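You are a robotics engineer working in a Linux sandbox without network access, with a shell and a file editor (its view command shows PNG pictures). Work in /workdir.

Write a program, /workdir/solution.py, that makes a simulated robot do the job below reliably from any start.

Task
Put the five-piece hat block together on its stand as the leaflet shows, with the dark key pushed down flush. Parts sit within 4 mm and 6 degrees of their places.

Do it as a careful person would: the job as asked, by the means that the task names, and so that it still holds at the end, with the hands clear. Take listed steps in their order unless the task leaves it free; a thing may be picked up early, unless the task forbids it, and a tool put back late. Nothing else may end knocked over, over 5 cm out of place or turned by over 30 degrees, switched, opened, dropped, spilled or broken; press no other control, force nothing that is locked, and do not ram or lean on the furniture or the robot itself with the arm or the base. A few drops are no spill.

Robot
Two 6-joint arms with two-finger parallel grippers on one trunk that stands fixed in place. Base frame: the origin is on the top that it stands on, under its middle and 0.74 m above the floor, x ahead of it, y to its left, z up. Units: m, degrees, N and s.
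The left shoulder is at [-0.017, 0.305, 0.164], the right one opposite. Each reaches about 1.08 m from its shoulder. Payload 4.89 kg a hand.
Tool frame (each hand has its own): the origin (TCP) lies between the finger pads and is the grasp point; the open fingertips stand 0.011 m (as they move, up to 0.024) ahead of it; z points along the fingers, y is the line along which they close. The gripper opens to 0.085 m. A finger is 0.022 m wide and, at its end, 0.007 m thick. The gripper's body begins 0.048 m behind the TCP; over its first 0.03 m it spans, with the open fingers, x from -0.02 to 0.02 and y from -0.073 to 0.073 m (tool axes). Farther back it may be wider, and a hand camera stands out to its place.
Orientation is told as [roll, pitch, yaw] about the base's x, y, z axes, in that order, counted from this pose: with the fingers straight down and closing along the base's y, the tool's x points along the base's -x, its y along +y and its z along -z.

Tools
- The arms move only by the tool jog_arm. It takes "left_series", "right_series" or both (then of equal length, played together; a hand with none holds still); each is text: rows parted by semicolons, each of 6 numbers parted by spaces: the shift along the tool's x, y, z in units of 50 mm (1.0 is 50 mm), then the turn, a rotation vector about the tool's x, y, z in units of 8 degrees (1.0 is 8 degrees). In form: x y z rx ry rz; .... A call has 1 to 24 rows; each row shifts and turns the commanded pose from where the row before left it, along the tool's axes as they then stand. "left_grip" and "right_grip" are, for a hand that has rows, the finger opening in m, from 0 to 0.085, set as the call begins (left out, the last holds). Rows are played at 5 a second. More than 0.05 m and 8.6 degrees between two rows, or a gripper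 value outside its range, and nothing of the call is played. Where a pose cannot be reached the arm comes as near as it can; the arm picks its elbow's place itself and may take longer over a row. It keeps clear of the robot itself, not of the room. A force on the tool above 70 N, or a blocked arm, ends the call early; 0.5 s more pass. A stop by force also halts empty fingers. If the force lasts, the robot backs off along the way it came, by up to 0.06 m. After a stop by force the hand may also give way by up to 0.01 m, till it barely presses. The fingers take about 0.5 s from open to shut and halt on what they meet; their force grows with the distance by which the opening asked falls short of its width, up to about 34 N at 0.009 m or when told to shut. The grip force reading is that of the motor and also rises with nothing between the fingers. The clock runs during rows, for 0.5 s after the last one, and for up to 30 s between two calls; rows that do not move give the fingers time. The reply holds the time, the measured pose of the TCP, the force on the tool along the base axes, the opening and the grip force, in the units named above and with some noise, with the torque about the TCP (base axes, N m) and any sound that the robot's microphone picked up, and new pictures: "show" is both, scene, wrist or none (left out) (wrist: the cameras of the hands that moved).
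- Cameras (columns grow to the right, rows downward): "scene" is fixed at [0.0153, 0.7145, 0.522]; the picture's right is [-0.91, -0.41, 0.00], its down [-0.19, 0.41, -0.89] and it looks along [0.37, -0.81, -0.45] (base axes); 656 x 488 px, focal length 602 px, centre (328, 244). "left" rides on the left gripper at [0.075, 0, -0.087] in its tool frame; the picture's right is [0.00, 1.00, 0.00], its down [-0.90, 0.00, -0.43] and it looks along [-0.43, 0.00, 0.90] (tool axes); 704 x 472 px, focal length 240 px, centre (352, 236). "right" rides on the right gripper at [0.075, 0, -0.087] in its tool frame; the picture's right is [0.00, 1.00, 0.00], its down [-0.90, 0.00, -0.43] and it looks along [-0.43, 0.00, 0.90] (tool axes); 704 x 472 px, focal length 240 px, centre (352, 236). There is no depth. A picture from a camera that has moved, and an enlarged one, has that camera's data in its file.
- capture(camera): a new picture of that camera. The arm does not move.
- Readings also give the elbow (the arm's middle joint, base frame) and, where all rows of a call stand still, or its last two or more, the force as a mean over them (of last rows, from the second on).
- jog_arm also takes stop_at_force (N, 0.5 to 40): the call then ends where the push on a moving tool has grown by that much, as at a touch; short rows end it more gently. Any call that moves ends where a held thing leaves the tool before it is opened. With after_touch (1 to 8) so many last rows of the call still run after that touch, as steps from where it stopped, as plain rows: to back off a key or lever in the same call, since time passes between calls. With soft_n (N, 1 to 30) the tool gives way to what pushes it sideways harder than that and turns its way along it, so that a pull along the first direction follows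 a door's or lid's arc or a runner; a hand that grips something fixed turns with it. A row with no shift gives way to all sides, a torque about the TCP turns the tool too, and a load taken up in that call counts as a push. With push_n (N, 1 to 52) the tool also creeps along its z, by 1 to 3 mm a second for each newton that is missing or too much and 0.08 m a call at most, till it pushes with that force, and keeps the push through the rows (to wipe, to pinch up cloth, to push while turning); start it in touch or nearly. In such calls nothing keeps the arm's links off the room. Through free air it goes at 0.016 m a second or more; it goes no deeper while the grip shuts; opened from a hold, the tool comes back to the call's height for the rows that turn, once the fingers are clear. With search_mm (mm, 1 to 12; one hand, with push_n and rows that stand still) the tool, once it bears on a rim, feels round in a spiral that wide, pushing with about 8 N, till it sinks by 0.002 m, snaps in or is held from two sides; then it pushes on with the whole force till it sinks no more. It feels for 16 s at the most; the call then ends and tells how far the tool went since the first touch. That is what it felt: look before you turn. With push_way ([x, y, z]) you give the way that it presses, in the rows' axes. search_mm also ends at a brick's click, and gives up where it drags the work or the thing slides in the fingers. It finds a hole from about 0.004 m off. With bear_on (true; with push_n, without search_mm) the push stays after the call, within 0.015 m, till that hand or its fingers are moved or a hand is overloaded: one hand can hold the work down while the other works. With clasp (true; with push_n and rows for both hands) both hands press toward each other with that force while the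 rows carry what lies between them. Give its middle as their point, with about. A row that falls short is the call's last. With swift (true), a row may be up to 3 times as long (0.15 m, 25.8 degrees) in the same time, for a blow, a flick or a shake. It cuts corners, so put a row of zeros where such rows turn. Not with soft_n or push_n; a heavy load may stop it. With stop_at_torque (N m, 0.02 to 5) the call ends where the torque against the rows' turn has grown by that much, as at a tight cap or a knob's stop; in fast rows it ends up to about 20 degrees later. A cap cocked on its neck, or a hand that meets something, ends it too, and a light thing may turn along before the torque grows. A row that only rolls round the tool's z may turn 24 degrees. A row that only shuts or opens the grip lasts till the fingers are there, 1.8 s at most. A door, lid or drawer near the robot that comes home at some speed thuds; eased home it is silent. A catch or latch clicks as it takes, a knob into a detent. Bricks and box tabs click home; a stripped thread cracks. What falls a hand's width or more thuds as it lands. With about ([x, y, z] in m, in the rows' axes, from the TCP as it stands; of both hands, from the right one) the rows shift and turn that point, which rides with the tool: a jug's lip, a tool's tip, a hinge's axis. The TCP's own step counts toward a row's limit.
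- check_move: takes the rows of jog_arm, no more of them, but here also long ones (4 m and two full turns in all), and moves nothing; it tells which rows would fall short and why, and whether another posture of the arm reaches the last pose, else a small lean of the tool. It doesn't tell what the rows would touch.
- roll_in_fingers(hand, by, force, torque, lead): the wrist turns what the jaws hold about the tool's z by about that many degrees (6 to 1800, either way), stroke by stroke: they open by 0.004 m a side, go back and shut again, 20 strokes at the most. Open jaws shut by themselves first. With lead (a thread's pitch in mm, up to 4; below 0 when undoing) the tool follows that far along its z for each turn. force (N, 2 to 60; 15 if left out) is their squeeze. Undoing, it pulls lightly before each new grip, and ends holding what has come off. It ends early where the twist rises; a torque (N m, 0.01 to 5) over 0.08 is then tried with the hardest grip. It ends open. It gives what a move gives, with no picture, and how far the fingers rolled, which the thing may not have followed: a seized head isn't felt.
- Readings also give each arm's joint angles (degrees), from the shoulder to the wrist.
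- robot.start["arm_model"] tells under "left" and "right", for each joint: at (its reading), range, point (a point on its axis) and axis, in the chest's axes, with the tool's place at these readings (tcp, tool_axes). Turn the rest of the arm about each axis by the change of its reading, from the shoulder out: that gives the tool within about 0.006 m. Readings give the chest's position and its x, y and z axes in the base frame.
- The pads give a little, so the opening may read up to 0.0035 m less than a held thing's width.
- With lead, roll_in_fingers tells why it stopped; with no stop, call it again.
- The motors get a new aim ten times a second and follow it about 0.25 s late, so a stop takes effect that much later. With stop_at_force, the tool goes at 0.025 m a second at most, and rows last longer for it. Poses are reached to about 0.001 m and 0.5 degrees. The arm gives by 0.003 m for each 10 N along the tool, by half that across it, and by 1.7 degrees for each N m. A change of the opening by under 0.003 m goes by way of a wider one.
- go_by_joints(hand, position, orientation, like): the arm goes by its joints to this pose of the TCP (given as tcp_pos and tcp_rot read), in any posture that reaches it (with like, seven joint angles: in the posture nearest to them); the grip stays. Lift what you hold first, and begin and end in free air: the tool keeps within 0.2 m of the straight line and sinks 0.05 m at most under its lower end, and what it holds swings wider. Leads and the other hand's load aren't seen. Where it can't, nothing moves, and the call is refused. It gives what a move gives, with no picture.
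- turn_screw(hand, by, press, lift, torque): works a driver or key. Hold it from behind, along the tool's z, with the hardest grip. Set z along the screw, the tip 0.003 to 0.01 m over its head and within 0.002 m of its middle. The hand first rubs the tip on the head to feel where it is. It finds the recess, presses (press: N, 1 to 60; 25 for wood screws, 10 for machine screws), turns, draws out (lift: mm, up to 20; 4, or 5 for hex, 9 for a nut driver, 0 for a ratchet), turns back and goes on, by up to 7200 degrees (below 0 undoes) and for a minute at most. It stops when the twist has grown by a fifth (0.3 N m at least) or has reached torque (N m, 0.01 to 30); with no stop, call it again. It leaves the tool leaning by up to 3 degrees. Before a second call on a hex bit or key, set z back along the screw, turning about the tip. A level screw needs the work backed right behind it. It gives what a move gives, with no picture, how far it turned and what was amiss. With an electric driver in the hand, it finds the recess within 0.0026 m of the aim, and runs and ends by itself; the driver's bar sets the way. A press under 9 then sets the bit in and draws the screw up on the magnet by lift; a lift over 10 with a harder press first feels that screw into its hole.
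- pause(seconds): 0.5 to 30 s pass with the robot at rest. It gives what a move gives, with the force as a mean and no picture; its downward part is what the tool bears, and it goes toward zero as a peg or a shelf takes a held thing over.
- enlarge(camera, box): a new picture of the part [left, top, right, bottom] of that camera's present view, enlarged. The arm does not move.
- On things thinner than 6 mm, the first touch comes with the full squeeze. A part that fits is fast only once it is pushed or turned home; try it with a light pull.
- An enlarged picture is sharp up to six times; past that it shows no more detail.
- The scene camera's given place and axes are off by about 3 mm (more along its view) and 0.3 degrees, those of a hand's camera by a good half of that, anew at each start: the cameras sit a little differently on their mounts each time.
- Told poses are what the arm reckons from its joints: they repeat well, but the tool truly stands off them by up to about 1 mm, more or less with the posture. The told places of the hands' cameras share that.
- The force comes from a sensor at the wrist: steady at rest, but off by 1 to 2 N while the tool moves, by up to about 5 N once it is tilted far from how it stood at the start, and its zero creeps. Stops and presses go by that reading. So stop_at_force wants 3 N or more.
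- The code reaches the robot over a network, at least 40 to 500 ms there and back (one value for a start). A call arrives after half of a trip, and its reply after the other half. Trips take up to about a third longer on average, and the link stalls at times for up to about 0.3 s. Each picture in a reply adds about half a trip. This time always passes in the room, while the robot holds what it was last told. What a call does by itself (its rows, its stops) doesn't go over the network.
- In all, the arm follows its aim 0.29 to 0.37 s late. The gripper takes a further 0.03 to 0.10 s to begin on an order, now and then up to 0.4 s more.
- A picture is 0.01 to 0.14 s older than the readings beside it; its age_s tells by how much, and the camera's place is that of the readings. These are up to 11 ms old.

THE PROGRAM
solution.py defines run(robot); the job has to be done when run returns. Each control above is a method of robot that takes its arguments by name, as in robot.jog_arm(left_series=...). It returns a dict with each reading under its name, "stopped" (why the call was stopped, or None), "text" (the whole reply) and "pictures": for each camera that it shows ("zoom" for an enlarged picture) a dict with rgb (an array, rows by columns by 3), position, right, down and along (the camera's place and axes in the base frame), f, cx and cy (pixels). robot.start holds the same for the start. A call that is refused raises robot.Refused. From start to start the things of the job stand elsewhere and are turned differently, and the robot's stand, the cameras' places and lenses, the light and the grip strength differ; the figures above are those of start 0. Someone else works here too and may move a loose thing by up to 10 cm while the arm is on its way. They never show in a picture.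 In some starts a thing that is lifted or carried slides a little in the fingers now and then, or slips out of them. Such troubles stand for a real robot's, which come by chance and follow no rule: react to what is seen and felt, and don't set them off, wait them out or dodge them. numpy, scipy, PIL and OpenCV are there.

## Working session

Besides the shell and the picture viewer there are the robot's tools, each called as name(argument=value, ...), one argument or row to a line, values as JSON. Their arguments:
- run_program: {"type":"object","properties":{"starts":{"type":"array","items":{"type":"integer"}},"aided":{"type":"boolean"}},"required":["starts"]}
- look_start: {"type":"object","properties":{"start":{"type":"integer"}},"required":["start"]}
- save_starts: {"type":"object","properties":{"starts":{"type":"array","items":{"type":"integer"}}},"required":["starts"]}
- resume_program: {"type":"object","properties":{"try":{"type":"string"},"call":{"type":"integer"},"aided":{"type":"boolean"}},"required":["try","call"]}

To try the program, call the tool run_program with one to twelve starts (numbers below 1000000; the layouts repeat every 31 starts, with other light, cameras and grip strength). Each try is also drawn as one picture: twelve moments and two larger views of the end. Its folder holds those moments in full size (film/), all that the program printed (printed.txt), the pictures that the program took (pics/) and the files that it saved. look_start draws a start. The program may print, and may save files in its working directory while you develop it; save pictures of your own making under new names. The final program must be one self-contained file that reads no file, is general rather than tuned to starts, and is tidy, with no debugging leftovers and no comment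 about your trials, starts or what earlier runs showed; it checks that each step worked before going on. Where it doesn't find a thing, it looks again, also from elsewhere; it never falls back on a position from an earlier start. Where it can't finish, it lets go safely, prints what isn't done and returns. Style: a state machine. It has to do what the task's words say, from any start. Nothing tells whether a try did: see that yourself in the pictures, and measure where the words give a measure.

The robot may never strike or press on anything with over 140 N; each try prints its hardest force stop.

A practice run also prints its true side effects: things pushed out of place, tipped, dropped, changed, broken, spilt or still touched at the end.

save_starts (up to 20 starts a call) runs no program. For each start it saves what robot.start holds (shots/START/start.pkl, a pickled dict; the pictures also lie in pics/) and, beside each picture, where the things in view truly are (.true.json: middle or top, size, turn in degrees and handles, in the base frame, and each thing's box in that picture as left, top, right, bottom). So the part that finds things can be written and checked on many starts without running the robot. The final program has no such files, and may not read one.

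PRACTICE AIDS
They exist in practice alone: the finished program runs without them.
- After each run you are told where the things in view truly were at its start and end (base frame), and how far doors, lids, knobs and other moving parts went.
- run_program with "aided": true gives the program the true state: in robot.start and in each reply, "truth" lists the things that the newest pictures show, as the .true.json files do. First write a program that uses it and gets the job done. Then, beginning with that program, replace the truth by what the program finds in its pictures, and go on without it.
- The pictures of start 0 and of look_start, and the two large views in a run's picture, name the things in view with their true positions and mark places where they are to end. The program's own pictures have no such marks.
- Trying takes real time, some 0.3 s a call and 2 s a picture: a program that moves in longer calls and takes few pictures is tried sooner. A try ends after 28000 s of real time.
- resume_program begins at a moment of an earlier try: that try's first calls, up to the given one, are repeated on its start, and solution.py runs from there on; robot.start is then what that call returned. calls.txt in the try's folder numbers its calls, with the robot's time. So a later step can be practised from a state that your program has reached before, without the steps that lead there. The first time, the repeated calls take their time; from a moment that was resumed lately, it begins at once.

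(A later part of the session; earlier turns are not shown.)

run_program(
  starts=[257,268,270,272,252,254,275,256,262,263,258,259],
)

```text
start 257: the program ran to its end; ended at 1031 s after 476 calls; force stops 0; side effects: none; picture: runs/040_start257/film.png
truly, at the start (base frame, m): hat block stand middle [0.356, 0.044, 0.015], turned -90.0 degrees; oval block collar middle [0.345, 0.336, 0.02], turned -93.0 degrees; brass block peg middle [0.303, 0.189, 0.008], turned -3.0 degrees; long block piece middle [0.326, -0.406, 0.06], turned -31.0 degrees; short block piece middle [0.575, -0.268, 0.055], turned -101.0 degrees; long block piece middle [0.38, -0.14, 0.063], turned 90.0 degrees; short block piece middle [0.148, -0.087, 0.055], turned -120.0 degrees; dark block key middle [0.384, -0.247, 0.063], turned -91.0 degrees; hat block leaflet middle [0.61, 0.047, 0.133], turned -90.0 degrees; block piece board middle [0.35, -0.235, 0.004], turned -90.0 degrees; collar board middle [0.345, 0.336, 0.01], turned -93.0 degrees
truly, at the end (base frame, m): hat block stand middle [0.361, 0.043, 0.015], turned -89.0 degrees; oval block collar middle [0.361, 0.043, 0.036], turned -89.0 degrees; brass block peg middle [0.362, 0.043, 0.03], turned 3.0 degrees; long block piece middle [0.36, 0.095, 0.085], turned 91.0 degrees; short block piece middle [0.425, 0.044, 0.085], turned -89.0 degrees; long block piece middle [0.362, -0.009, 0.085], turned -89.0 degrees; short block piece middle [0.299, 0.043, 0.085], turned 91.0 degrees; dark block key middle [0.362, 0.042, 0.085], turned -89.0 degrees
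The hat block is together.

start 268: the program ran to its end; ended at 823 s after 468 calls; force stops 0; side effects: none; picture: runs/040_start268/film.png
truly, at the start (base frame, m): hat block stand middle [0.358, 0.062, 0.015], turned -88.0 degrees; oval block collar middle [0.327, 0.343, 0.02], turned -97.0 degrees; brass block peg middle [0.349, 0.196, 0.017], turned 160.0 degrees; long block piece middle [0.303, -0.37, 0.063], turned -65.0 degrees; short block piece middle [0.457, -0.347, 0.063], turned -6.0 degrees; long block piece middle [0.273, -0.115, 0.063], turned 98.0 degrees; short block piece middle [0.455, -0.224, 0.063], turned -65.0 degrees; dark block key middle [0.333, -0.221, 0.063], turned 157.0 degrees; hat block leaflet middle [0.6, 0.06, 0.133], turned -90.0 degrees; block piece board middle [0.343, -0.238, 0.004], turned -91.0 degrees; collar board middle [0.327, 0.343, 0.01], turned -97.0 degrees
truly, at the end (base frame, m): hat block stand middle [0.358, 0.062, 0.015], turned -88.0 degrees; oval block collar middle [0.358, 0.061, 0.036], turned -88.0 degrees; brass block peg middle [0.358, 0.062, 0.03], turned 166.0 degrees; long block piece middle [0.358, 0.011, 0.085], turned -88.0 degrees; short block piece middle [0.294, 0.06, 0.085], turned 92.0 degrees; long block piece middle [0.356, 0.113, 0.085], turned 92.0 degrees; short block piece middle [0.421, 0.064, 0.085], turned -88.0 degrees; dark block key middle [0.358, 0.062, 0.085], turned -88.0 degrees
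The hat block is together.

start 270: the program ran to its end; ended at 984 s after 494 calls; force stops 0; side effects: none; picture: runs/040_start270/film.png
truly, at the start (base frame, m): hat block stand middle [0.29, 0.068, 0.015], turned -93.0 degrees; oval block collar middle [0.295, 0.34, 0.02], turned -89.0 degrees; brass block peg middle [0.23, 0.193, 0.008], turned -20.0 degrees; long block piece middle [0.362, -0.389, 0.062], turned -16.0 degrees; short block piece middle [0.512, -0.216, 0.055], turned 84.0 degrees; long block piece middle [0.33, -0.14, 0.063], turned 90.0 degrees; short block piece middle [0.062, -0.173, 0.055], turned -89.0 degrees; dark block key middle [0.186, -0.108, 0.063], turned -161.0 degrees; hat block leaflet middle [0.558, 0.071, 0.133], turned -91.0 degrees; block piece board middle [0.3, -0.235, 0.004], turned -90.0 degrees; collar board middle [0.295, 0.34, 0.01], turned -89.0 degrees
truly, at the end (base frame, m): hat block stand middle [0.291, 0.068, 0.015], turned -93.0 degrees; oval block collar middle [0.29, 0.069, 0.036], turned -93.0 degrees; brass block peg middle [0.29, 0.068, 0.03], turned -146.0 degrees; long block piece middle [0.287, 0.018, 0.085], turned -93.0 degrees; short block piece middle [0.227, 0.073, 0.085], turned 87.0 degrees; long block piece middle [0.293, 0.12, 0.085], turned 87.0 degrees; short block piece middle [0.353, 0.065, 0.085], turned -93.0 degrees; dark block key middle [0.291, 0.069, 0.085], turned -93.0 degrees
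The hat block is together.

start 272: the program ran to its end; ended at 948 s after 535 calls; force stops 0; side effects: none; picture: runs/040_start272/film.png
truly, at the start (base frame, m): hat block stand middle [0.345, 0.01, 0.015], turned -90.0 degrees; oval block collar middle [0.319, 0.346, 0.02], turned 160.0 degrees; brass block peg middle [0.292, 0.143, 0.008], turned 171.0 degrees; long block piece middle [0.384, -0.364, 0.063], turned -1.0 degrees; short block piece middle [0.563, -0.299, 0.055], turned 171.0 degrees; long block piece middle [0.362, -0.173, 0.063], turned 89.0 degrees; short block piece middle [0.302, -0.287, 0.063], turned -78.0 degrees; dark block key middle [0.194, -0.182, 0.063], turned -117.0 degrees; hat block leaflet middle [0.604, 0.034, 0.133], turned -91.0 degrees; block piece board middle [0.33, -0.267, 0.004], turned -91.0 degrees; collar board middle [0.337, 0.288, 0.01], turned -97.0 degrees
truly, at the end (base frame, m): hat block stand middle [0.345, 0.01, 0.015], turned -90.0 degrees; oval block collar middle [0.345, 0.01, 0.036], turned 89.0 degrees; long block piece middle [0.345, -0.041, 0.085], turned -90.0 degrees; short block piece middle [0.282, 0.01, 0.085], turned 90.0 degrees; long block piece middle [0.346, 0.061, 0.085], turned 90.0 degrees; short block piece middle [0.408, 0.01, 0.085], turned -90.0 degrees; dark block key middle [0.345, 0.011, 0.085], turned -90.0 degrees
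Setback: the right arm was stopped on its way: stopped in row 8 (right hand): the held thing left the tool; the commanded pose is now the measured one
The key is not where it was.
The hat block is together.

start 252: the program ran to its end; ended at 901 s after 476 calls; force stops 0; side effects: none; picture: runs/040_start252/film.png
truly, at the start (base frame, m): hat block stand middle [0.295, 0.01, 0.015], turned -90.0 degrees; oval block collar middle [0.252, 0.316, 0.02], turned -7.0 degrees; long block piece middle [0.365, -0.419, 0.063], turned -132.0 degrees; short block piece middle [0.092, -0.115, 0.055], turned 45.0 degrees; long block piece middle [0.399, -0.259, 0.063], turned -83.0 degrees; short block piece middle [0.012, -0.217, 0.055], turned 171.0 degrees; dark block key middle [0.195, -0.323, 0.063], turned -113.0 degrees; hat block leaflet middle [0.55, 0.01, 0.133], turned -90.0 degrees
truly, at the end (base frame, m): hat block stand middle [0.295, 0.01, 0.015], turned -90.0 degrees; oval block collar middle [0.296, 0.01, 0.036], turned -90.0 degrees; brass block peg middle [0.295, 0.01, 0.03], turned -132.0 degrees; long block piece middle [0.295, 0.062, 0.085], turned 91.0 degrees; short block piece middle [0.232, 0.01, 0.085], turned 90.0 degrees; long block piece middle [0.296, -0.042, 0.085], turned -90.0 degrees; short block piece middle [0.359, 0.009, 0.085], turned -89.0 degrees; dark block key middle [0.295, 0.01, 0.085], turned -90.0 degrees
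The hat block is together.

start 254: the program ran to its end; ended at 1387 s after 738 calls; force stops 0; side effects: none; picture: runs/040_start254/film.png
truly, at the start (base frame, m): hat block stand middle [0.295, 0.11, 0.015], turned -90.0 degrees; oval block collar middle [0.281, 0.376, 0.02], turned -86.0 degrees; brass block peg middle [0.281, 0.376, 0.032], turned -86.0 degrees; long block piece middle [0.174, -0.206, 0.063], turned 168.0 degrees; short block piece middle [0.482, -0.239, 0.055], turned -98.0 degrees; long block piece middle [0.346, -0.416, 0.029], turned -175.0 degrees; short block piece middle [0.301, -0.196, 0.063], turned 152.0 degrees; dark block key middle [0.106, -0.02, 0.055], turned 151.0 degrees; hat block leaflet middle [0.558, 0.083, 0.133], turned -90.0 degrees; block piece board middle [0.3, -0.185, 0.004], turned -90.0 degrees; collar board middle [0.281, 0.376, 0.01], turned -86.0 degrees
truly, at the end (base frame, m): hat block stand middle [0.295, 0.11, 0.015], turned -90.0 degrees; oval block collar middle [0.295, 0.11, 0.036], turned -90.0 degrees; brass block peg middle [0.295, 0.11, 0.03], turned -102.0 degrees; long block piece middle [0.295, 0.058, 0.085], turned -90.0 degrees; short block piece middle [0.358, 0.11, 0.085], turned -90.0 degrees; long block piece middle [0.296, 0.162, 0.085], turned 90.0 degrees; short block piece middle [0.232, 0.11, 0.085], turned 90.0 degrees; dark block key middle [0.295, 0.109, 0.085], turned 90.0 degrees
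The long piece is not where it was.
The hat block is together.

start 275: the program ran to its end; ended at 5916 s after 3209 calls; force stops 0; side effects: none; picture: runs/040_start275/film.png
truly, at the start (base frame, m): hat block stand middle [0.319, 0.059, 0.015], turned -83.0 degrees; oval block collar middle [0.35, 0.335, 0.02], turned -90.0 degrees; brass block peg middle [0.35, 0.335, 0.032], turned -90.0 degrees; long block piece middle [0.395, -0.398, 0.061], turned -1.0 degrees; short block piece middle [0.138, -0.105, 0.022], turned 68.0 degrees; long block piece middle [0.38, -0.14, 0.063], turned 90.0 degrees; short block piece middle [0.37, -0.24, 0.063], turned -36.0 degrees; dark block key middle [0.149, -0.29, 0.032], turned -95.0 degrees; hat block leaflet middle [0.609, 0.077, 0.133], turned -91.0 degrees; block piece board middle [0.35, -0.235, 0.004], turned -90.0 degrees; collar board middle [0.35, 0.335, 0.01], turned -90.0 degrees
truly, at the end (base frame, m): hat block stand middle [0.323, 0.061, 0.015], turned -82.0 degrees; oval block collar middle [0.323, 0.061, 0.036], turned -82.0 degrees; long block piece middle [0.33, 0.01, 0.085], turned -83.0 degrees; short block piece middle [0.385, 0.07, 0.085], turned -83.0 degrees; long block piece middle [0.316, 0.112, 0.085], turned 98.0 degrees; short block piece middle [0.26, 0.053, 0.085], turned 98.0 degrees; dark block key middle [0.322, 0.061, 0.109], turned -83.0 degrees
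Setback: the stand is not seen where it should be
The collar is not quite in its place.
The short piece is not quite in its place.
Setback: the key would not go in
Setback: the key would not go in
Setback: the key would not go in
Setback: the key would not go in
The key is not where it was.
Setback: the hat block does not look as it should
Setback: not found: key
Setback: not found: key
Setback: not found: key
Setback: not found: key
Setback: not found: key
Setback: not found: key
Setback: not found: key
Setback: not found: key
Setback: not found: key
Setback: not found: key
Setback: not found: key
Setback: not found: key
Setback: not found: key
Setback: not found: key
Not done, still to be put in place: key.

start 256: the program ran to its end; ended at 707 s after 431 calls; force stops 0; side effects: none; picture: runs/040_start256/film.png
truly, at the start (base frame, m): hat block stand middle [0.339, -0.002, 0.015], turned -90.0 degrees; oval block collar middle [0.302, 0.319, 0.02], turned 156.0 degrees; brass block peg middle [0.406, 0.141, 0.024], turned 53.0 degrees; long block piece middle [0.328, -0.48, 0.059], turned -62.0 degrees; short block piece middle [0.544, -0.322, 0.022], turned -81.0 degrees; long block piece middle [0.198, -0.18, 0.063], turned -103.0 degrees; short block piece middle [0.153, -0.28, 0.059], turned 62.0 degrees; dark block key middle [0.286, -0.301, 0.063], turned 40.0 degrees; hat block leaflet middle [0.6, 0.01, 0.133], turned -90.0 degrees; block piece board middle [0.326, -0.305, 0.004], turned -92.0 degrees
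truly, at the end (base frame, m): hat block stand middle [0.339, -0.002, 0.015], turned -90.0 degrees; oval block collar middle [0.339, -0.001, 0.036], turned 90.0 degrees; brass block peg middle [0.339, -0.002, 0.03], turned 46.0 degrees; long block piece middle [0.34, 0.05, 0.085], turned 89.0 degrees; short block piece middle [0.403, -0.002, 0.085], turned -90.0 degrees; long block piece middle [0.34, -0.053, 0.085], turned -90.0 degrees; short block piece middle [0.276, -0.002, 0.085], turned 90.0 degrees; dark block key middle [0.34, -0.003, 0.085], turned 90.0 degrees
The hat block is together.

start 262: the program ran to its end; ended at 812 s after 469 calls; force stops 0; side effects: none; picture: runs/040_start262/film.png
truly, at the start (base frame, m): hat block stand middle [0.301, 0.099, 0.015], turned -91.0 degrees; oval block collar middle [0.29, 0.392, 0.02], turned -91.0 degrees; brass block peg middle [0.35, 0.249, 0.024], turned -120.0 degrees; long block piece middle [0.398, -0.367, 0.058], turned -78.0 degrees; short block piece middle [0.511, -0.203, 0.022], turned -89.0 degrees; long block piece middle [0.202, -0.076, 0.063], turned -99.0 degrees; short block piece middle [0.041, -0.175, 0.055], turned 4.0 degrees; dark block key middle [0.273, -0.409, 0.027], turned -75.0 degrees; hat block leaflet middle [0.551, 0.103, 0.133], turned -90.0 degrees; collar board middle [0.29, 0.392, 0.01], turned -91.0 degrees
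truly, at the end (base frame, m): hat block stand middle [0.301, 0.099, 0.015], turned -91.0 degrees; oval block collar middle [0.301, 0.099, 0.036], turned -91.0 degrees; long block piece middle [0.3, 0.047, 0.085], turned -91.0 degrees; short block piece middle [0.364, 0.098, 0.085], turned -91.0 degrees; long block piece middle [0.302, 0.151, 0.085], turned 89.0 degrees; short block piece middle [0.238, 0.1, 0.085], turned 89.0 degrees; dark block key middle [0.3, 0.1, 0.085], turned -91.0 degrees
The hat block is together.

start 263: the program ran to its end; ended at 782 s after 483 calls; force stops 0; side effects: none; picture: runs/040_start263/film.png
truly, at the start (base frame, m): hat block stand middle [0.337, 0.053, 0.015], turned -101.0 degrees; oval block collar middle [0.35, 0.385, 0.02], turned -96.0 degrees; brass block peg middle [0.29, 0.216, 0.032], turned 146.0 degrees; long block piece middle [0.337, -0.38, 0.063], turned 57.0 degrees; short block piece middle [0.588, -0.22, 0.055], turned -98.0 degrees; long block piece middle [0.325, -0.16, 0.063], turned 95.0 degrees; short block piece middle [0.124, -0.249, 0.022], turned -3.0 degrees; dark block key middle [0.384, -0.255, 0.063], turned 116.0 degrees; hat block leaflet middle [0.6, 0.06, 0.133], turned -90.0 degrees; collar board middle [0.35, 0.335, 0.01], turned -90.0 degrees; block piece board middle [0.332, -0.252, 0.004], turned -92.0 degrees
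truly, at the end (base frame, m): hat block stand middle [0.337, 0.053, 0.015], turned -101.0 degrees; oval block collar middle [0.337, 0.053, 0.036], turned -100.0 degrees; brass block peg middle [0.337, 0.053, 0.03], turned 132.0 degrees; long block piece middle [0.326, 0.003, 0.085], turned -102.0 degrees; short block piece middle [0.398, 0.04, 0.085], turned -101.0 degrees; long block piece middle [0.347, 0.103, 0.085], turned 79.0 degrees; short block piece middle [0.275, 0.066, 0.085], turned 79.0 degrees; dark block key middle [0.336, 0.053, 0.085], turned 79.0 degrees
The hat block is together.

start 258: the program ran to its end; ended at 802 s after 430 calls; force stops 0; side effects: none; picture: runs/040_start258/film.png
truly, at the start (base frame, m): hat block stand middle [0.341, 0.073, 0.015], turned -88.0 degrees; oval block collar middle [0.321, 0.342, 0.02], turned -89.0 degrees; brass block peg middle [0.321, 0.342, 0.032], turned -89.0 degrees; long block piece middle [0.28, -0.342, 0.063], turned 78.0 degrees; short block piece middle [0.444, -0.214, 0.063], turned -49.0 degrees; long block piece middle [0.345, -0.135, 0.063], turned 95.0 degrees; short block piece middle [0.159, -0.244, 0.06], turned 75.0 degrees; dark block key middle [0.18, -0.127, 0.063], turned 13.0 degrees; hat block leaflet middle [0.605, 0.066, 0.133], turned -89.0 degrees; collar board middle [0.321, 0.342, 0.01], turned -89.0 degrees; block piece board middle [0.324, -0.232, 0.004], turned -85.0 degrees
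truly, at the end (base frame, m): hat block stand middle [0.341, 0.073, 0.015], turned -88.0 degrees; oval block collar middle [0.342, 0.074, 0.036], turned -87.0 degrees; brass block peg middle [0.341, 0.073, 0.03], turned -158.0 degrees; long block piece middle [0.343, 0.022, 0.085], turned -88.0 degrees; short block piece middle [0.405, 0.076, 0.085], turned -88.0 degrees; long block piece middle [0.339, 0.124, 0.085], turned 92.0 degrees; short block piece middle [0.278, 0.071, 0.085], turned 91.0 degrees; dark block key middle [0.341, 0.073, 0.085], turned 92.0 degrees
The hat block is together.

start 259: the program ran to its end; ended at 2095 s after 944 calls; force stops 0; side effects: none; picture: runs/040_start259/film.png
truly, at the start (base frame, m): hat block stand middle [0.345, 0.06, 0.015], turned -90.0 degrees; oval block collar middle [0.35, 0.335, 0.02], turned -90.0 degrees; brass block peg middle [0.275, 0.202, 0.024], turned -126.0 degrees; long block piece middle [0.324, -0.341, 0.063], turned 54.0 degrees; short block piece middle [0.466, -0.213, 0.063], turned -24.0 degrees; long block piece middle [0.354, -0.128, 0.063], turned 93.0 degrees; short block piece middle [0.196, -0.217, 0.063], turned -150.0 degrees; dark block key middle [0.142, -0.116, 0.058], turned 32.0 degrees; hat block leaflet middle [0.607, 0.076, 0.133], turned -91.0 degrees; block piece board middle [0.329, -0.224, 0.004], turned -87.0 degrees; collar board middle [0.35, 0.335, 0.01], turned -90.0 degrees
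truly, at the end (base frame, m): hat block stand middle [0.345, 0.06, 0.015], turned -90.0 degrees; oval block collar middle [0.345, 0.061, 0.036], turned -91.0 degrees; long block piece middle [0.346, 0.009, 0.085], turned -90.0 degrees; short block piece middle [0.282, 0.06, 0.085], turned 90.0 degrees; long block piece middle [0.345, 0.112, 0.085], turned 90.0 degrees; short block piece middle [0.409, 0.06, 0.085], turned -90.0 degrees; dark block key middle [0.345, 0.061, 0.085], turned -89.0 degrees
Setback: the right arm was stopped on its way: stopped in row 8 (right hand): the held thing left the tool; the commanded pose is now the measured one
The key is not where it was.
Setback: the key is not seen where it should be
Setback: the key is not seen where it should be
Setback: the right arm was stopped on its way: stopped in row 23 (right hand): the held thing left the tool; the commanded pose is now the measured one
The key is not where it was.
Setback: the right arm was stopped on its way: stopped in row 1 (right hand): the held thing left the tool; the commanded pose is now the measured one
The key is not where it was.
The hat block is together.
```

```bash
cd /workdir; wc -l src/*.py; cat src/h_job.py
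```

```text
    93 src/a_head.py
   225 src/b_shapes.py
   148 src/c_arm.py
    62 src/d_view.py
   300 src/e_find.py
   350 src/f_cell.py
   463 src/g_plan.py
   635 src/h_job.py
  2276 total


# ---------------------------------------------------------------------------------------------
# The job
# ---------------------------------------------------------------------------------------------

CONFIRMED = 0.3         # the share of a thing's edges that a picture must show where they should be
SURE = 0.42
MOST_SETBACKS, MOST_TRANSFERS, MOST_IMPASSES, MOST_PLANS = 20, 40, 4, 60


class Job:
    """The state machine. Each state is a method that returns the next state, or None at the end."""

    def __init__(self, robot):
        self.robot, self.cell = robot, Cell(robot)
        self.parts = [Part(shape) for shape in (PEG, COLLAR, SHORT, SHORT, LONG, LONG, KEY)]
        peg, collar, *pieces, key = self.parts
        self.leaflet, self.stand = Part(LEAFLET), Part(STAND)
        boards = [Part(shape) for shape in BOARDS]
        # The order in which they are looked for: what is plain to see first, as it explains edges away.
        self.cell.things = [self.leaflet, self.stand, *pieces[2:], *boards, collar, *pieces[:2], key, peg]
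        self.transfer = None
        self.reviewed = False       # whether the table was looked over since a hand last touched anything
        self.calibrated = False
        self.mirages = []           # what looked like a part, and was felt not to be there
        self.setbacks = self.transfers = self.impasses = self.plans = 0

    def run(self):
        state = self.find
        while state:
            try:
                state = state()
            except Exception as why:    # whatever stops a step, the robot must back off safely and look
                print(f"Setback: {why}")
                self.setbacks += 1
                state = None if state == self.finish else self.recover if self.setbacks < MOST_SETBACKS else self.finish
        left = [part.shape.name for part in self.parts if part.seat is None]
        print(f"Not done, still to be put in place: {', '.join(left)}." if left else "The hat block is together.")

    # -- Looking ------------------------------------------------------------------------------

    @property
    def known(self):
        return self.cell.besides(None)

    @property
    def seated(self):
        return [part for part in self.parts if part.seat is not None]

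    @property
    def last_arm(self):
        return self.transfer.arm if self.transfer else self.cell.arms[0]

    @property
    def due(self):
        """The loose parts of the leaflet's next step."""
        loose = [part for part in self.parts if part.seat is None]
        return [part for part in loose if part.shape is loose[0].shape]

    def look(self, arms, spots, distance, earlier, keep_base=False, around=None):
        """A new view of the spots by whichever arm gets the best one, as a list of one or none."""
        for arm in arms:
            self.cell.work_free(arm)
        offers = [(*self.cell.viewpoint(arm, spots, distance, earlier, keep_base), arm) for arm in arms]
        route, _, arm = max(offers, key=lambda offer: offer[1])
        if route is None:
            return []
        arm.travel(route)
        arm.rest(1)
        return [self.cell.picture(arm, around)]

    def look_closely(self, arm, part, count, earlier=()):
        """The earlier views and so many enlarged new ones of the part."""
        views, corners = list(earlier), apply(part.pose, part.shape.skin)
        around = np.vstack([corners + 0.012 * way for way in (*np.eye(3), *-np.eye(3))])
        spots = corners[::len(corners) // 12 + 1]
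        for _ in range(count):
            views += self.look([arm], spots, 0.14 + 1.2 * part.shape.radius, views, around=around)
        return views

    def measure(self, freedom, views, **options):
        """Fit things to the views. What is on the stand goes along with it, unless it is fitted by itself."""
        riders = [part for part in self.seated if part not in freedom] if self.stand in freedom else []
        quality = fit(freedom, views, self.known, riders=riders, **options)
        for part in self.seated:
            part.seat = inverse(self.stand.pose) @ part.pose
        return quality

    def lose(self, thing):
        print(f"The {thing.shape.name} is not where it was.")
        thing.lose()
        for part in self.seated if thing is self.stand else ():
            part.pose = None

    def unseen(self, views):
        """The things that should show in the views and do not."""
        missing, stand = [], None
        for thing in self.known:
            trial = Part(thing.shape, thing.pose if thing.seat is None else stand.pose @ thing.seat)
            reaches = WIDE_REACHES if thing is self.stand else CLOSE_REACHES
            share, length = fit({trial: (KNOWN,)}, views, self.cell.besides(thing), reaches)[trial]
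            stand = trial if thing is self.stand else stand
            covered = thing.shape is PEG and thing.seat is not None
            if length > 4 * thing.shape.radius and share < CONFIRMED and not covered:
                missing.append(thing)
        return missing

    def looks_changed(self, arm):
        """Whether a glance from where the arm is calls for a review of the table."""
        return not self.reviewed and bool(self.unseen([self.cell.picture(arm)]))

    def review(self):
        """Look over the things again from above, and give up the places of those that have gone."""
        views, spots = [], np.array([thing.centre for thing in self.known if thing in (self.stand, *self.parts)])
        self.cell.keep_above(0.14)
        for _ in range(4 if len(spots) else 0):
            views += self.look(self.cell.arms, spots, 0.3, views, keep_base=True)
        for thing in self.unseen(views):
            if thing.pose is not None:
                self.lose(thing)
        if self.stand.pose is not None and self.measure({self.stand: (FLAT,)}, views)[self.stand][0] < SURE:
            self.lose(self.stand)
        self.reviewed = True
        return self.find

    def find(self):
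        """Look from more and more sides until every thing that has no known place is found."""
        cell, views = self.cell, []
        table = np.mgrid[0:0.66:0.05, -0.5:0.51:0.05, 0.04:0.05].reshape(3, -1).T
        table = table[from_shoulders(table) > 0.12]
        for attempt in range(5):
            missing = [thing for thing in cell.things if thing.pose is None and thing.seat is None]
            if not missing or (attempt > 1 and all(thing.shape in BOARDS for thing in missing)):
                break
            cell.keep_above(0.28 if self.leaflet.pose is None else 0.14)
            spots = table
            if attempt < 2 and all(thing.last_seen is not None for thing in missing):
                places = [thing.last_seen.centre[:2] for thing in missing]
                spots = table[cdist(table[:, :2], places).min(1) < 0.2 + 0.1 * attempt]
            keep_base = attempt < 3 and any(thing.shape.height > 0.1 for thing in missing)
            for _ in range(4 if views or spots is not table else 9):
                views += self.look(cell.arms, spots, 0.42 if spots is table and not attempt else 0.33, views, keep_base)
            for thing in missing:
                region = spots.min(0) - 0.05, spots.max(0) + 0.05
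                load = self.seated if thing is self.stand else ()
                pose, merit = self.search(views).best(thing.shape, *region, self.guesses(thing), load)
                if thing in self.parts and 0.1 < merit < SURE:
                    pose, merit = self.follow_hint(Part(thing.shape, pose), keep_base)
                thing.pose = pose if merit > CONFIRMED + 0.03 else None
                for part in load if thing.pose is not None else ():
                    part.pose = thing.pose @ part.seat
        missing = [thing.shape.name for thing in (self.leaflet, self.stand, *self.parts) if thing.pose is None]
        if missing:
            raise Setback(f"not found: {', '.join(missing)}")
        if not self.calibrated:
            self.calibrate(views)
        cell.ceiling = 0.0
        for part in self.due:
            if self.in_place(part, leeway=2.5):     # it may have fallen into its seat
                return self.take_as_seated(part)
        return self.choose

    def search(self, views):
        return Search(views, self.known + self.mirages)

    def calibrate(self, views):
        """Learn how each hand's camera sits on its mount, from where the views of all things agree best."""
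        self.measure({thing: (FLAT if thing.shape in FLAT_ON_TABLE else FREE,) for thing in self.known}, views)
        for arm in self.cell.arms:
            errors = [view.error for view in views if view.hand == arm.hand]
            if errors:
                arm.mount = nudged(np.eye(4), np.mean(errors, 0), np.zeros(3))
        self.calibrated = True

    def guesses(self, thing):
        """Poses worth a close look for a thing that went missing: where it just was, and its seats."""
        if thing.last_seen is None:
            return []
        seats = self.seats_for(thing)[:2] if thing in self.parts and self.stand.pose is not None else []
        return [thing.last_seen.pose, *(goal for goal, _ in seats)]

    def follow_hint(self, hint, keep_base):
        """Search again, in enlarged pictures, where a part may be."""
        views, reach = [], hint.shape.radius + 0.03
        around = hint.centre + reach * sphere_directions(20)
        for _ in range(3):
            views += self.look(self.cell.arms, hint.centre[None], 0.25, views, keep_base, around)
        if not views:
            return None, 0
        return self.search(views).best(hint.shape, hint.centre - reach, hint.centre + reach, [hint.pose])

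    # -- One part after the other -------------------------------------------------------------

    def seats_for(self, part):
        """The free seats for the part, as (pose, pose on the stand)."""
        if part.shape is PEG:
            seats = [shift(z=HOLE_FLOOR) @ turn("z", heading) for heading in range(0, 360, 30)]
        elif part.shape in (COLLAR, KEY):
            seats = [shift(z=RIM if part.shape is COLLAR else PLATEAU)]
        else:
            taken = [other.seat for other in self.seated if other.shape is part.shape and other is not part]
            sides = [side for side in (np.eye(4), HALF_TURN) if all(gap(side, seat)[1] > 90 for seat in taken)]
            seats = [shift(z=PLATEAU) @ side for side in sides]
        return [(self.stand.pose @ seat, seat) for seat in seats]

    def misfit(self, part):
        """How far the part is from the nearest of its seats, in mm and degrees."""
        poses = [part.pose @ twin for twin in part.shape.twins]
        gaps = [gap(pose, goal, part.shape.centre) for pose in poses for goal, _ in self.seats_for(part)]
        distance, angle = min(gaps, key=lambda both: both[0] + both[1] * MM)
        return distance / MM, min(map(tilt_of, poses)) if part.shape is PEG else angle

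    def in_place(self, part, leeway=1.0):
        distance, angle = self.misfit(part)
        return distance < 3 * leeway and angle < 4.5 * leeway

    def take_as_seated(self, part):
        """The state that tests a part in its seat. The key is felt for, as its empty hole looks much like it."""
        if part.shape is KEY:
            return self.press
        part.seat = inverse(self.stand.pose) @ part.pose
        return self.check

    def arms_for(self, part):
        return self.cell.arms if part.centre[1] > 0.03 else self.cell.arms[::-1]

    def plan(self, planner, part, *details):
        """A move by the nearer arm, else by the other one, while the idle arm waits in a berth."""
        cell = self.cell
        self.plans += 1
        for posture, arm in itertools.product((OWN_SIDE, TURNED_BACK), self.arms_for(part)):
            if self.plans > MOST_PLANS:
                break
            idle = cell.other(arm)
            berth = cell.berth(idle, posture)
            with arm.supposed_at(cell.berth(arm)), idle.supposed_at(berth):
                move = planner(cell, arm, part, *details)
            if move:
                move.berth = berth
                return move
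        return None

    def advance(self, part, depth=2):
        """The part's next move: to its seat, else to a spot from which it gets there in fewer steps."""
        def leads_on(steps):
            def useful(option):
                with supposing({part: option.goal}):
                    return self.advance(part, steps) is not None
            return useful

        if lies_flat(part):
            return self.plan(plan_tipping, part)
        move = self.plan(plan_transfer, part, self.seats_for(part))
        if move is None and depth > 0:
            move = self.plan(plan_transfer, part, free_spots(self.cell, part, np.eye(4)), leads_on(0))
        if move is None and depth > 1 and tilt_of(part.pose) > 45:
            spots = free_spots(self.cell, part, levelled(part.pose[:3, :3]))
            move = self.plan(plan_transfer, part, spots, leads_on(part.shape is not PEG))
        return move

    def dislodge(self, part):
        """A roll or a shove for a part that cannot be taken where it is, or None."""
        return self.plan(plan_roll, part) or self.plan(plan_shove, part)

    def make_room(self, part, next_move):
        """A move that takes away something that keeps the part from its next move, or None."""
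        later = [other for other in self.parts[self.parts.index(part):] if other.shape is not part.shape]
        others = [other for other in self.parts if other is not part and (other.seat is None or other in later)]
        in_the_way = sorted(others, key=lambda other: -np.linalg.norm(other.centre - part.centre))

        def gets_on(poses):
            with supposing(dict.fromkeys(in_the_way) | poses):
                return next_move(part) is not None

        if not gets_on({}):
            return None
        for other in list(in_the_way):
            if gets_on({other: other.pose}):
                in_the_way.remove(other)
        for other in in_the_way[::-1]:
            if lies_flat(other):
                return self.plan(plan_tipping, other)
            for attitude in (np.eye(4), levelled(other.pose[:3, :3]))[:1 + (tilt_of(other.pose) > 45)]:
                spots = free_spots(self.cell, other, attitude)
                move = self.plan(plan_transfer, other, spots, lambda option: gets_on({option.part: option.goal}))
                if move:
                    return move
        return None

    def choose(self):
        """Plan the next transfer for the leaflet's next part, and look closely at what is to be taken."""
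        due = self.due
        if not due or self.transfers >= MOST_TRANSFERS:
            return self.finish
        ways = (lambda part: self.advance(part, 0), self.advance, lambda part: self.make_room(part, self.advance),
< truncated lines 307-323 >
...      arm, idle = self.arms_for(part)
                self.cell.park(idle)
                if not self.inspect(arm, part):
                    self.lose(part)
                    break
        return self.find

    def forget_misses(self):
        for arm in self.cell.arms:
            arm.misses.clear()

    def prepare(self):
        """Measure the part from close by, and plan its move again."""
        cell, move = self.cell, self.transfer
        arm, part = move.arm, move.part
        self.transfers += 1
        cell.park(cell.other(arm), move.berth)
        if not self.inspect(arm, part):
            self.lose(part)
            return self.find
        if self.looks_changed(arm):
            return self.review
        if not isinstance(move, Transfer):
            planners = (plan_tipping if lies_flat(part) else plan_roll, plan_shove)
            self.transfer = first_of(planner(cell, arm, part) for planner in planners)
        elif move.seat is None:
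            self.transfer = plan_transfer(cell, arm, part, [(move.goal, None)])
        elif self.in_place(part):
            return self.take_as_seated(part)
        else:
            self.transfer = plan_transfer(cell, arm, part, self.seats_for(part))
        move = self.transfer or move
        arm.misses.append(move.pick if isinstance(move, Transfer) else move.hover)      # till it has proved good
        if self.transfer:
            return self.approach
        cell.park(arm)
        return self.choose

    def inspect(self, arm, part):
        """Measure a loose part from close by. False if it is no longer in its place."""
        views = self.look_closely(arm, part, 2 if tilt_of(part.pose) < 20 else 3)
        if not views:
            return True
        by_stand = self.stand.distance(apply(part.pose, part.shape.skin)) < 0.01
        share, _ = self.measure({part: (FREE,)} | ({self.stand: (STILL,)} if by_stand else {}), views)[part]
        upright = min((part.pose @ twin for twin in part.shape.twins), key=tilt_of)
        ground = ground_under(self.cell, apply(upright, part.shape.corners))
        if ground is not None and tilt_of(upright) < 3 and abs(upright[2, 3] - ground) < 0.0045:
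            part.pose = shift(*upright[:2, 3], ground) @ turn("z", heading_of(upright))
            self.measure({part: (FLAT,)}, views)
        return share > CONFIRMED + 0.03

    def approach(self):
        """Go to the part and see that it is still there."""
        cell, move = self.cell, self.transfer
        arm, part = move.arm, move.part
        arm.rest(3, grip=move.opening)
        cell.go(arm, move.hover)
        arm.rest(1)
        before = Part(part.shape, part.pose)
        view = cell.picture(arm, apply(part.pose, part.shape.corners))
        share, _ = self.measure({part: (KNOWN,)}, [view], reaches=CLOSE_REACHES)[part]
        if share < CONFIRMED or not part.like(before, 0.006, 8):
            self.lose(part)
            return self.find
        self.reviewed = False
        return {Transfer: self.take, Tipping: self.tip_up, Shove: self.shove, Drag: self.drag}[type(move)]

    def back_out(self, why):
        """Take the empty hand back the way it came. Returns the setback to raise."""
        move = self.transfer
        move.arm.rest(3, grip=move.opening)
        move.arm.line(move.hover, step=0.012)
        return Setback(why)

    def shove(self):
        """Slide the part along with the fingers, and look for it anew."""
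        shove = self.transfer
        arm, part = shove.arm, shove.part
        if arm.line(shove.tool(-0.012), step=0.006, stop_at_force=6):
            raise self.back_out(f"the fingers did not get to the {part.shape.name}")
        arm.line(shove.tool(shove.distance), step=0.004, stop_at_force=12)
        travel = max(0, (arm.pose - shove.touch)[:3, 3] @ shove.way)
        arm.play(upward(shove.tool(max(travel - 0.02, -0.012))))
        part.pose = pose_of(shove.way * travel) @ part.pose
        part.lose()
        return self.review

    def drag(self):
        """Slide a long piece along under the fingertips, and look for it anew."""
        drag = self.transfer
        arm, part = drag.arm, drag.part
        if not arm.line(shift(z=-0.015) @ drag.touch, step=0.004, stop_at_force=4):
            raise self.back_out("the fingers did not find the long piece's side")
        arm.rest(5, push_n=10)
        arm.play(drag.stroke(arm.pose), push_n=10)
        arm.play(upward(arm.pose))
        part.pose = nudged(part.pose, drag.twist, part.centre)
        part.lose()
        return self.review

    def tip_up(self):
        """Roll a long piece onto its foot, and look for it anew."""
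        tipping = self.transfer
        arm, part = tipping.arm, tipping.part
        stopped = arm.line(tipping.tool(0, -0.008), step=0.006, stop_at_force=6)
        if stopped or not arm.line(tipping.tool(0, 0.006), step=0.002, stop_at_force=4):
            raise self.back_out("the fingers did not find the long piece's side")
        arm.play(tipping.stroke(touch=(arm.pose - tipping.tool(0))[:3, 3] @ part.pose[:3, 1] * -tipping.sense))
        arm.line(arm.pose @ shift(z=-0.02), step=0.002)
        arm.line(arm.pose @ shift(z=-0.07))
        part.pose = tipping.upright
        part.lose()
        return self.find

    def take(self):
        """Grip the part and lift it."""
        transfer = self.transfer
        arm, part = transfer.arm, transfer.part
        pick = transfer.pick
        stopped = arm.line(pick, step=0.006, stop_at_force=6)
        if stopped and gap(arm.pose, pick)[0] > 0.005:
            raise self.back_out(f"the fingers did not get to the {part.shape.name}")
        arm.settle(arm.pose @ shift(z=-0.002) if stopped else pick)
        arm.rest(1, grip=transfer.thickness + 0.004)
        arm.rest(3, grip=0)
        if not -0.005 < arm.width - transfer.thickness < 0.004:
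            raise self.back_out(f"the fingers did not get hold of the {part.shape.name}")
        part.pose, part.seat, self.mirages = part.pose @ transfer.twin, None, []
        transfer.origin = part.pose
        arm.load, arm.grasp = part, inverse(arm.pose) @ pick @ transfer.grasp
        if arm.line(pose_of(transfer.lifted[:3, 3], arm.pose[:3, :3]), step=0.012):
            raise Setback(f"the {part.shape.name} did not come up")
        return self.carry

    def holds(self):
        return self.transfer.arm.width > self.transfer.thickness - 0.007

    def must_hold(self):
        if not self.holds():
            raise Setback(f"the {self.transfer.part.shape.name} slipped out")

    def carry(self):
        """Bring the part above its goal, or above another one if it now sits wrongly for that."""
        cell, transfer = self.cell, self.transfer
        arm, part = transfer.arm, transfer.part
        self.must_hold()
        goals = [(transfer.goal, transfer.seat), *(self.seats_for(part) if transfer.seat is not None else ())]
        for transfer.goal, transfer.seat in goals + free_spots(cell, part, levelled(part.pose[:3, :3])):
            if can_put(cell, transfer, arm.grasp):
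                cell.go(arm, transfer.entry(arm.grasp)[0])
                return self.put
        raise Setback(f"there is no place for the {part.shape.name}")

    def aim(self):
        """See, in one picture, how the part sits in the fingers and where its goal is."""
        transfer = self.transfer
        arm, part = transfer.arm, transfer.part
        arm.rest(1)
        self.must_hold()
        around = apply(part.pose, part.shape.corners)
        if transfer.seat is not None:
            around = np.vstack([around, apply(self.stand.pose, STAND.corners)])
        view = self.cell.picture(arm, around)
        part.pose = slid_pose(part, arm.pose, view, self.known)
        freedom = {part: (IN_FINGERS, hanging(arm.pose))} | ({} if transfer.seat is None else {self.stand: (STILL,)})
        quality = self.measure(freedom, [view], reaches=(6, 5, *CLOSE_REACHES, 0.5))
        arm.grasp = inverse(arm.pose) @ part.pose
        for thing, (share, length) in quality.items():
            if share < (CONFIRMED if thing is part else SURE) and length > thing.shape.radius:
                raise Setback(f"the {thing.shape.name} is not seen where it should be")
        if transfer.seat is not None:
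            if gap(transfer.goal, self.stand.pose @ transfer.seat)[0] > 0.007:
                raise Setback("the stand has shifted")
            transfer.goal = self.stand.pose @ transfer.seat

    def put(self):
        """Aim the part and lower it by touch, till it is felt to be in its place."""
        transfer = self.transfer
        arm, part = transfer.arm, transfer.part
        for _ in range(3):
            self.aim()
            if not can_put(self.cell, transfer, arm.grasp):
                return self.carry
            if arm.line(transfer.entry(arm.grasp)[1], step=0.006, stop_at_force=6):
                raise Setback(f"the {part.shape.name} met something above its place")
            self.aim()
            if self.lower():
                self.must_hold()
                return self.release
            arm.line(shift(z=transfer.entry(arm.grasp)[1][2, 3] - arm.pose[2, 3]) @ arm.pose, step=0.008)
        raise Setback(f"the {part.shape.name} would not go in")

    def lower(self):
        """Take the part the last of the way. True if it went down far enough."""
        transfer = self.transfer
        arm, part = transfer.arm, transfer.part

        def height():
            return part.pose[2, 3] - transfer.goal[2, 3]

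        for pose in transfer.entry(arm.grasp)[1:]:
            if arm.line(pose, step=0.004, stop_at_force=8):
                return False
            arm.settle(pose)
        end = -0.008 if transfer.seat is None else LET_GO_ABOVE.get(part.shape, -0.008)
        arm.line(shift(z=end - height()) @ arm.pose, step=0.002, stop_at_force=6, soft_n=4)
        if transfer.seat is None:
            return True
        if part.shape is PEG and height() > 0.005:
            arm.rest(5, push_n=12, search_mm=5, push_way=(-arm.pose[2, :3]).tolist())
        return height() < DEEP_ENOUGH.get(part.shape, 0.004)

    @staticmethod
    def lower_to_touch(arm):
        arm.line(shift(z=-arm.load.lowest - 0.005) @ arm.pose, step=0.004, stop_at_force=6)

    def let_go(self, arm):
        """Open the fingers a little and draw the hand back."""
        arm.rest(3, grip=arm.width + 0.012)
        arm.load = arm.grasp = None
        away = self.cell.backed_off(arm, arm.pose, -arm.pose[:3, 2], (0.07, 0.1, 0.14))
        arm.line(arm.pose @ shift(z=-0.07) if away is None else away, step=0.015)

    def release(self):
        transfer = self.transfer
        arm, part = transfer.arm, transfer.part
        self.let_go(arm)
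        if not transfer.given_up:
            self.forget_misses()
        part.pose = shift(z=transfer.goal[2, 3] - part.pose[2, 3]) @ part.pose
        if transfer.seat is None:
            return self.review if transfer.given_up else self.choose
        return self.take_as_seated(part)

    def press(self):
        """Push the key down with the shut fingers, and feel whether it is flush."""
        cell, arm, key = self.cell, self.last_arm, self.parts[-1]
        goal, seat = self.seats_for(key)[0]
        flush = goal[2, 3] + KEY.height + fingertip(0)
        downs = [pose_of((*goal[:2, 3], flush)) @ turn("z", heading_of(arm.pose) + swivel) @ FINGERS_DOWN
                 for swivel in (180, 90, 270, 0)]
        arm.rest(3, grip=0)
        cell.park(cell.other(arm), self.transfer and self.transfer.berth)
        down = max(downs, key=lambda pose: cell.is_free(arm, arm.model.joints(shift(z=0.02) @ pose)))
        above = shift(z=LET_GO_ABOVE[KEY] + 0.015) @ down
        cell.go(arm, above)
        if not arm.line(shift(z=-0.009) @ down, step=0.004, stop_at_force=8):
            arm.line(above)
            self.mirages = [Part(KEY, goal)]
            self.lose(key)
            raise Setback("there is no key in the hole")
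        for force in (25, 45):
            arm.rest(10, push_n=force)
            proud = arm.pose[2, 3] - flush
            if proud < 0.0015:
                break
        arm.line(shift(z=0.015) @ above)
        key.pose, key.seat = shift(z=max(proud, 0)) @ goal, shift(z=max(proud, 0)) @ seat
        return self.check

    def check(self):
        """Measure what is on the stand. A part that is out of place at a second look too counts as loose again."""
        arm, views = self.last_arm, []
        arm.rest(3, grip=WIDE_OPEN)
        for _ in range(2):
            views = self.look_closely(arm, self.stand, 2, views)
            self.measure({self.stand: (STILL,)}, views)
            freedom = {self.stand: (FLAT,)} | {part: (SEATED,) for part in self.seated}
            quality = self.measure(freedom, views, reaches=(*CLOSE_REACHES, 0.5))
            gone = [thing for thing, (share, length) in quality.items()
                    if share < CONFIRMED and length > 3 * thing.shape.radius]
            if not gone and all(map(self.in_place, self.seated)):
                break
        for part in self.seated if self.stand not in gone else ():
            if part in gone:
                self.lose(part)
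            elif not self.in_place(part):
                print(f"The {part.shape.name} is not quite in its place.")
                part.seat = None
        if self.stand in gone:
            self.lose(self.stand)
        if gone:
            raise Setback("the hat block does not look as it should")
        return self.review if self.looks_changed(arm) else self.choose

    def recover(self):
        """Back off. A part that is still held goes to a free spot; then the table is looked over."""
        transfer = self.transfer
        if transfer is None:
            return self.review
        arm, part = transfer.arm, transfer.part
        arm.rest(2)
        if arm.load and self.holds() and transfer.given_up < 3:
            lifted = self.cell.backed_off(arm, arm.pose, UP, (0.02, 0.045, 0.08, 0.13), slack=0.02)
            arm.line(shift(z=0.1) @ arm.pose if lifted is None else lifted, step=0.012)
            transfer.goal, transfer.seat = transfer.origin, None
            transfer.given_up += 1
            return self.carry
        if arm.load:
            if self.holds():
                self.lower_to_touch(arm)
            arm.load = arm.grasp = None
            self.lose(part)
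            self.forget_misses()
            self.let_go(arm)
        elif not self.cell.is_free(arm, arm.joints):
            self.let_go(arm)
        arm.rest(3, grip=WIDE_OPEN)
        return self.review

    def finish(self):
        """Put down what is still held and take the hands away."""
        for arm in self.cell.arms:
            if arm.load:
                self.lower_to_touch(arm)
                self.let_go(arm)
            self.cell.park(arm)
        return None


def run(robot):
    Job(robot).run()
```

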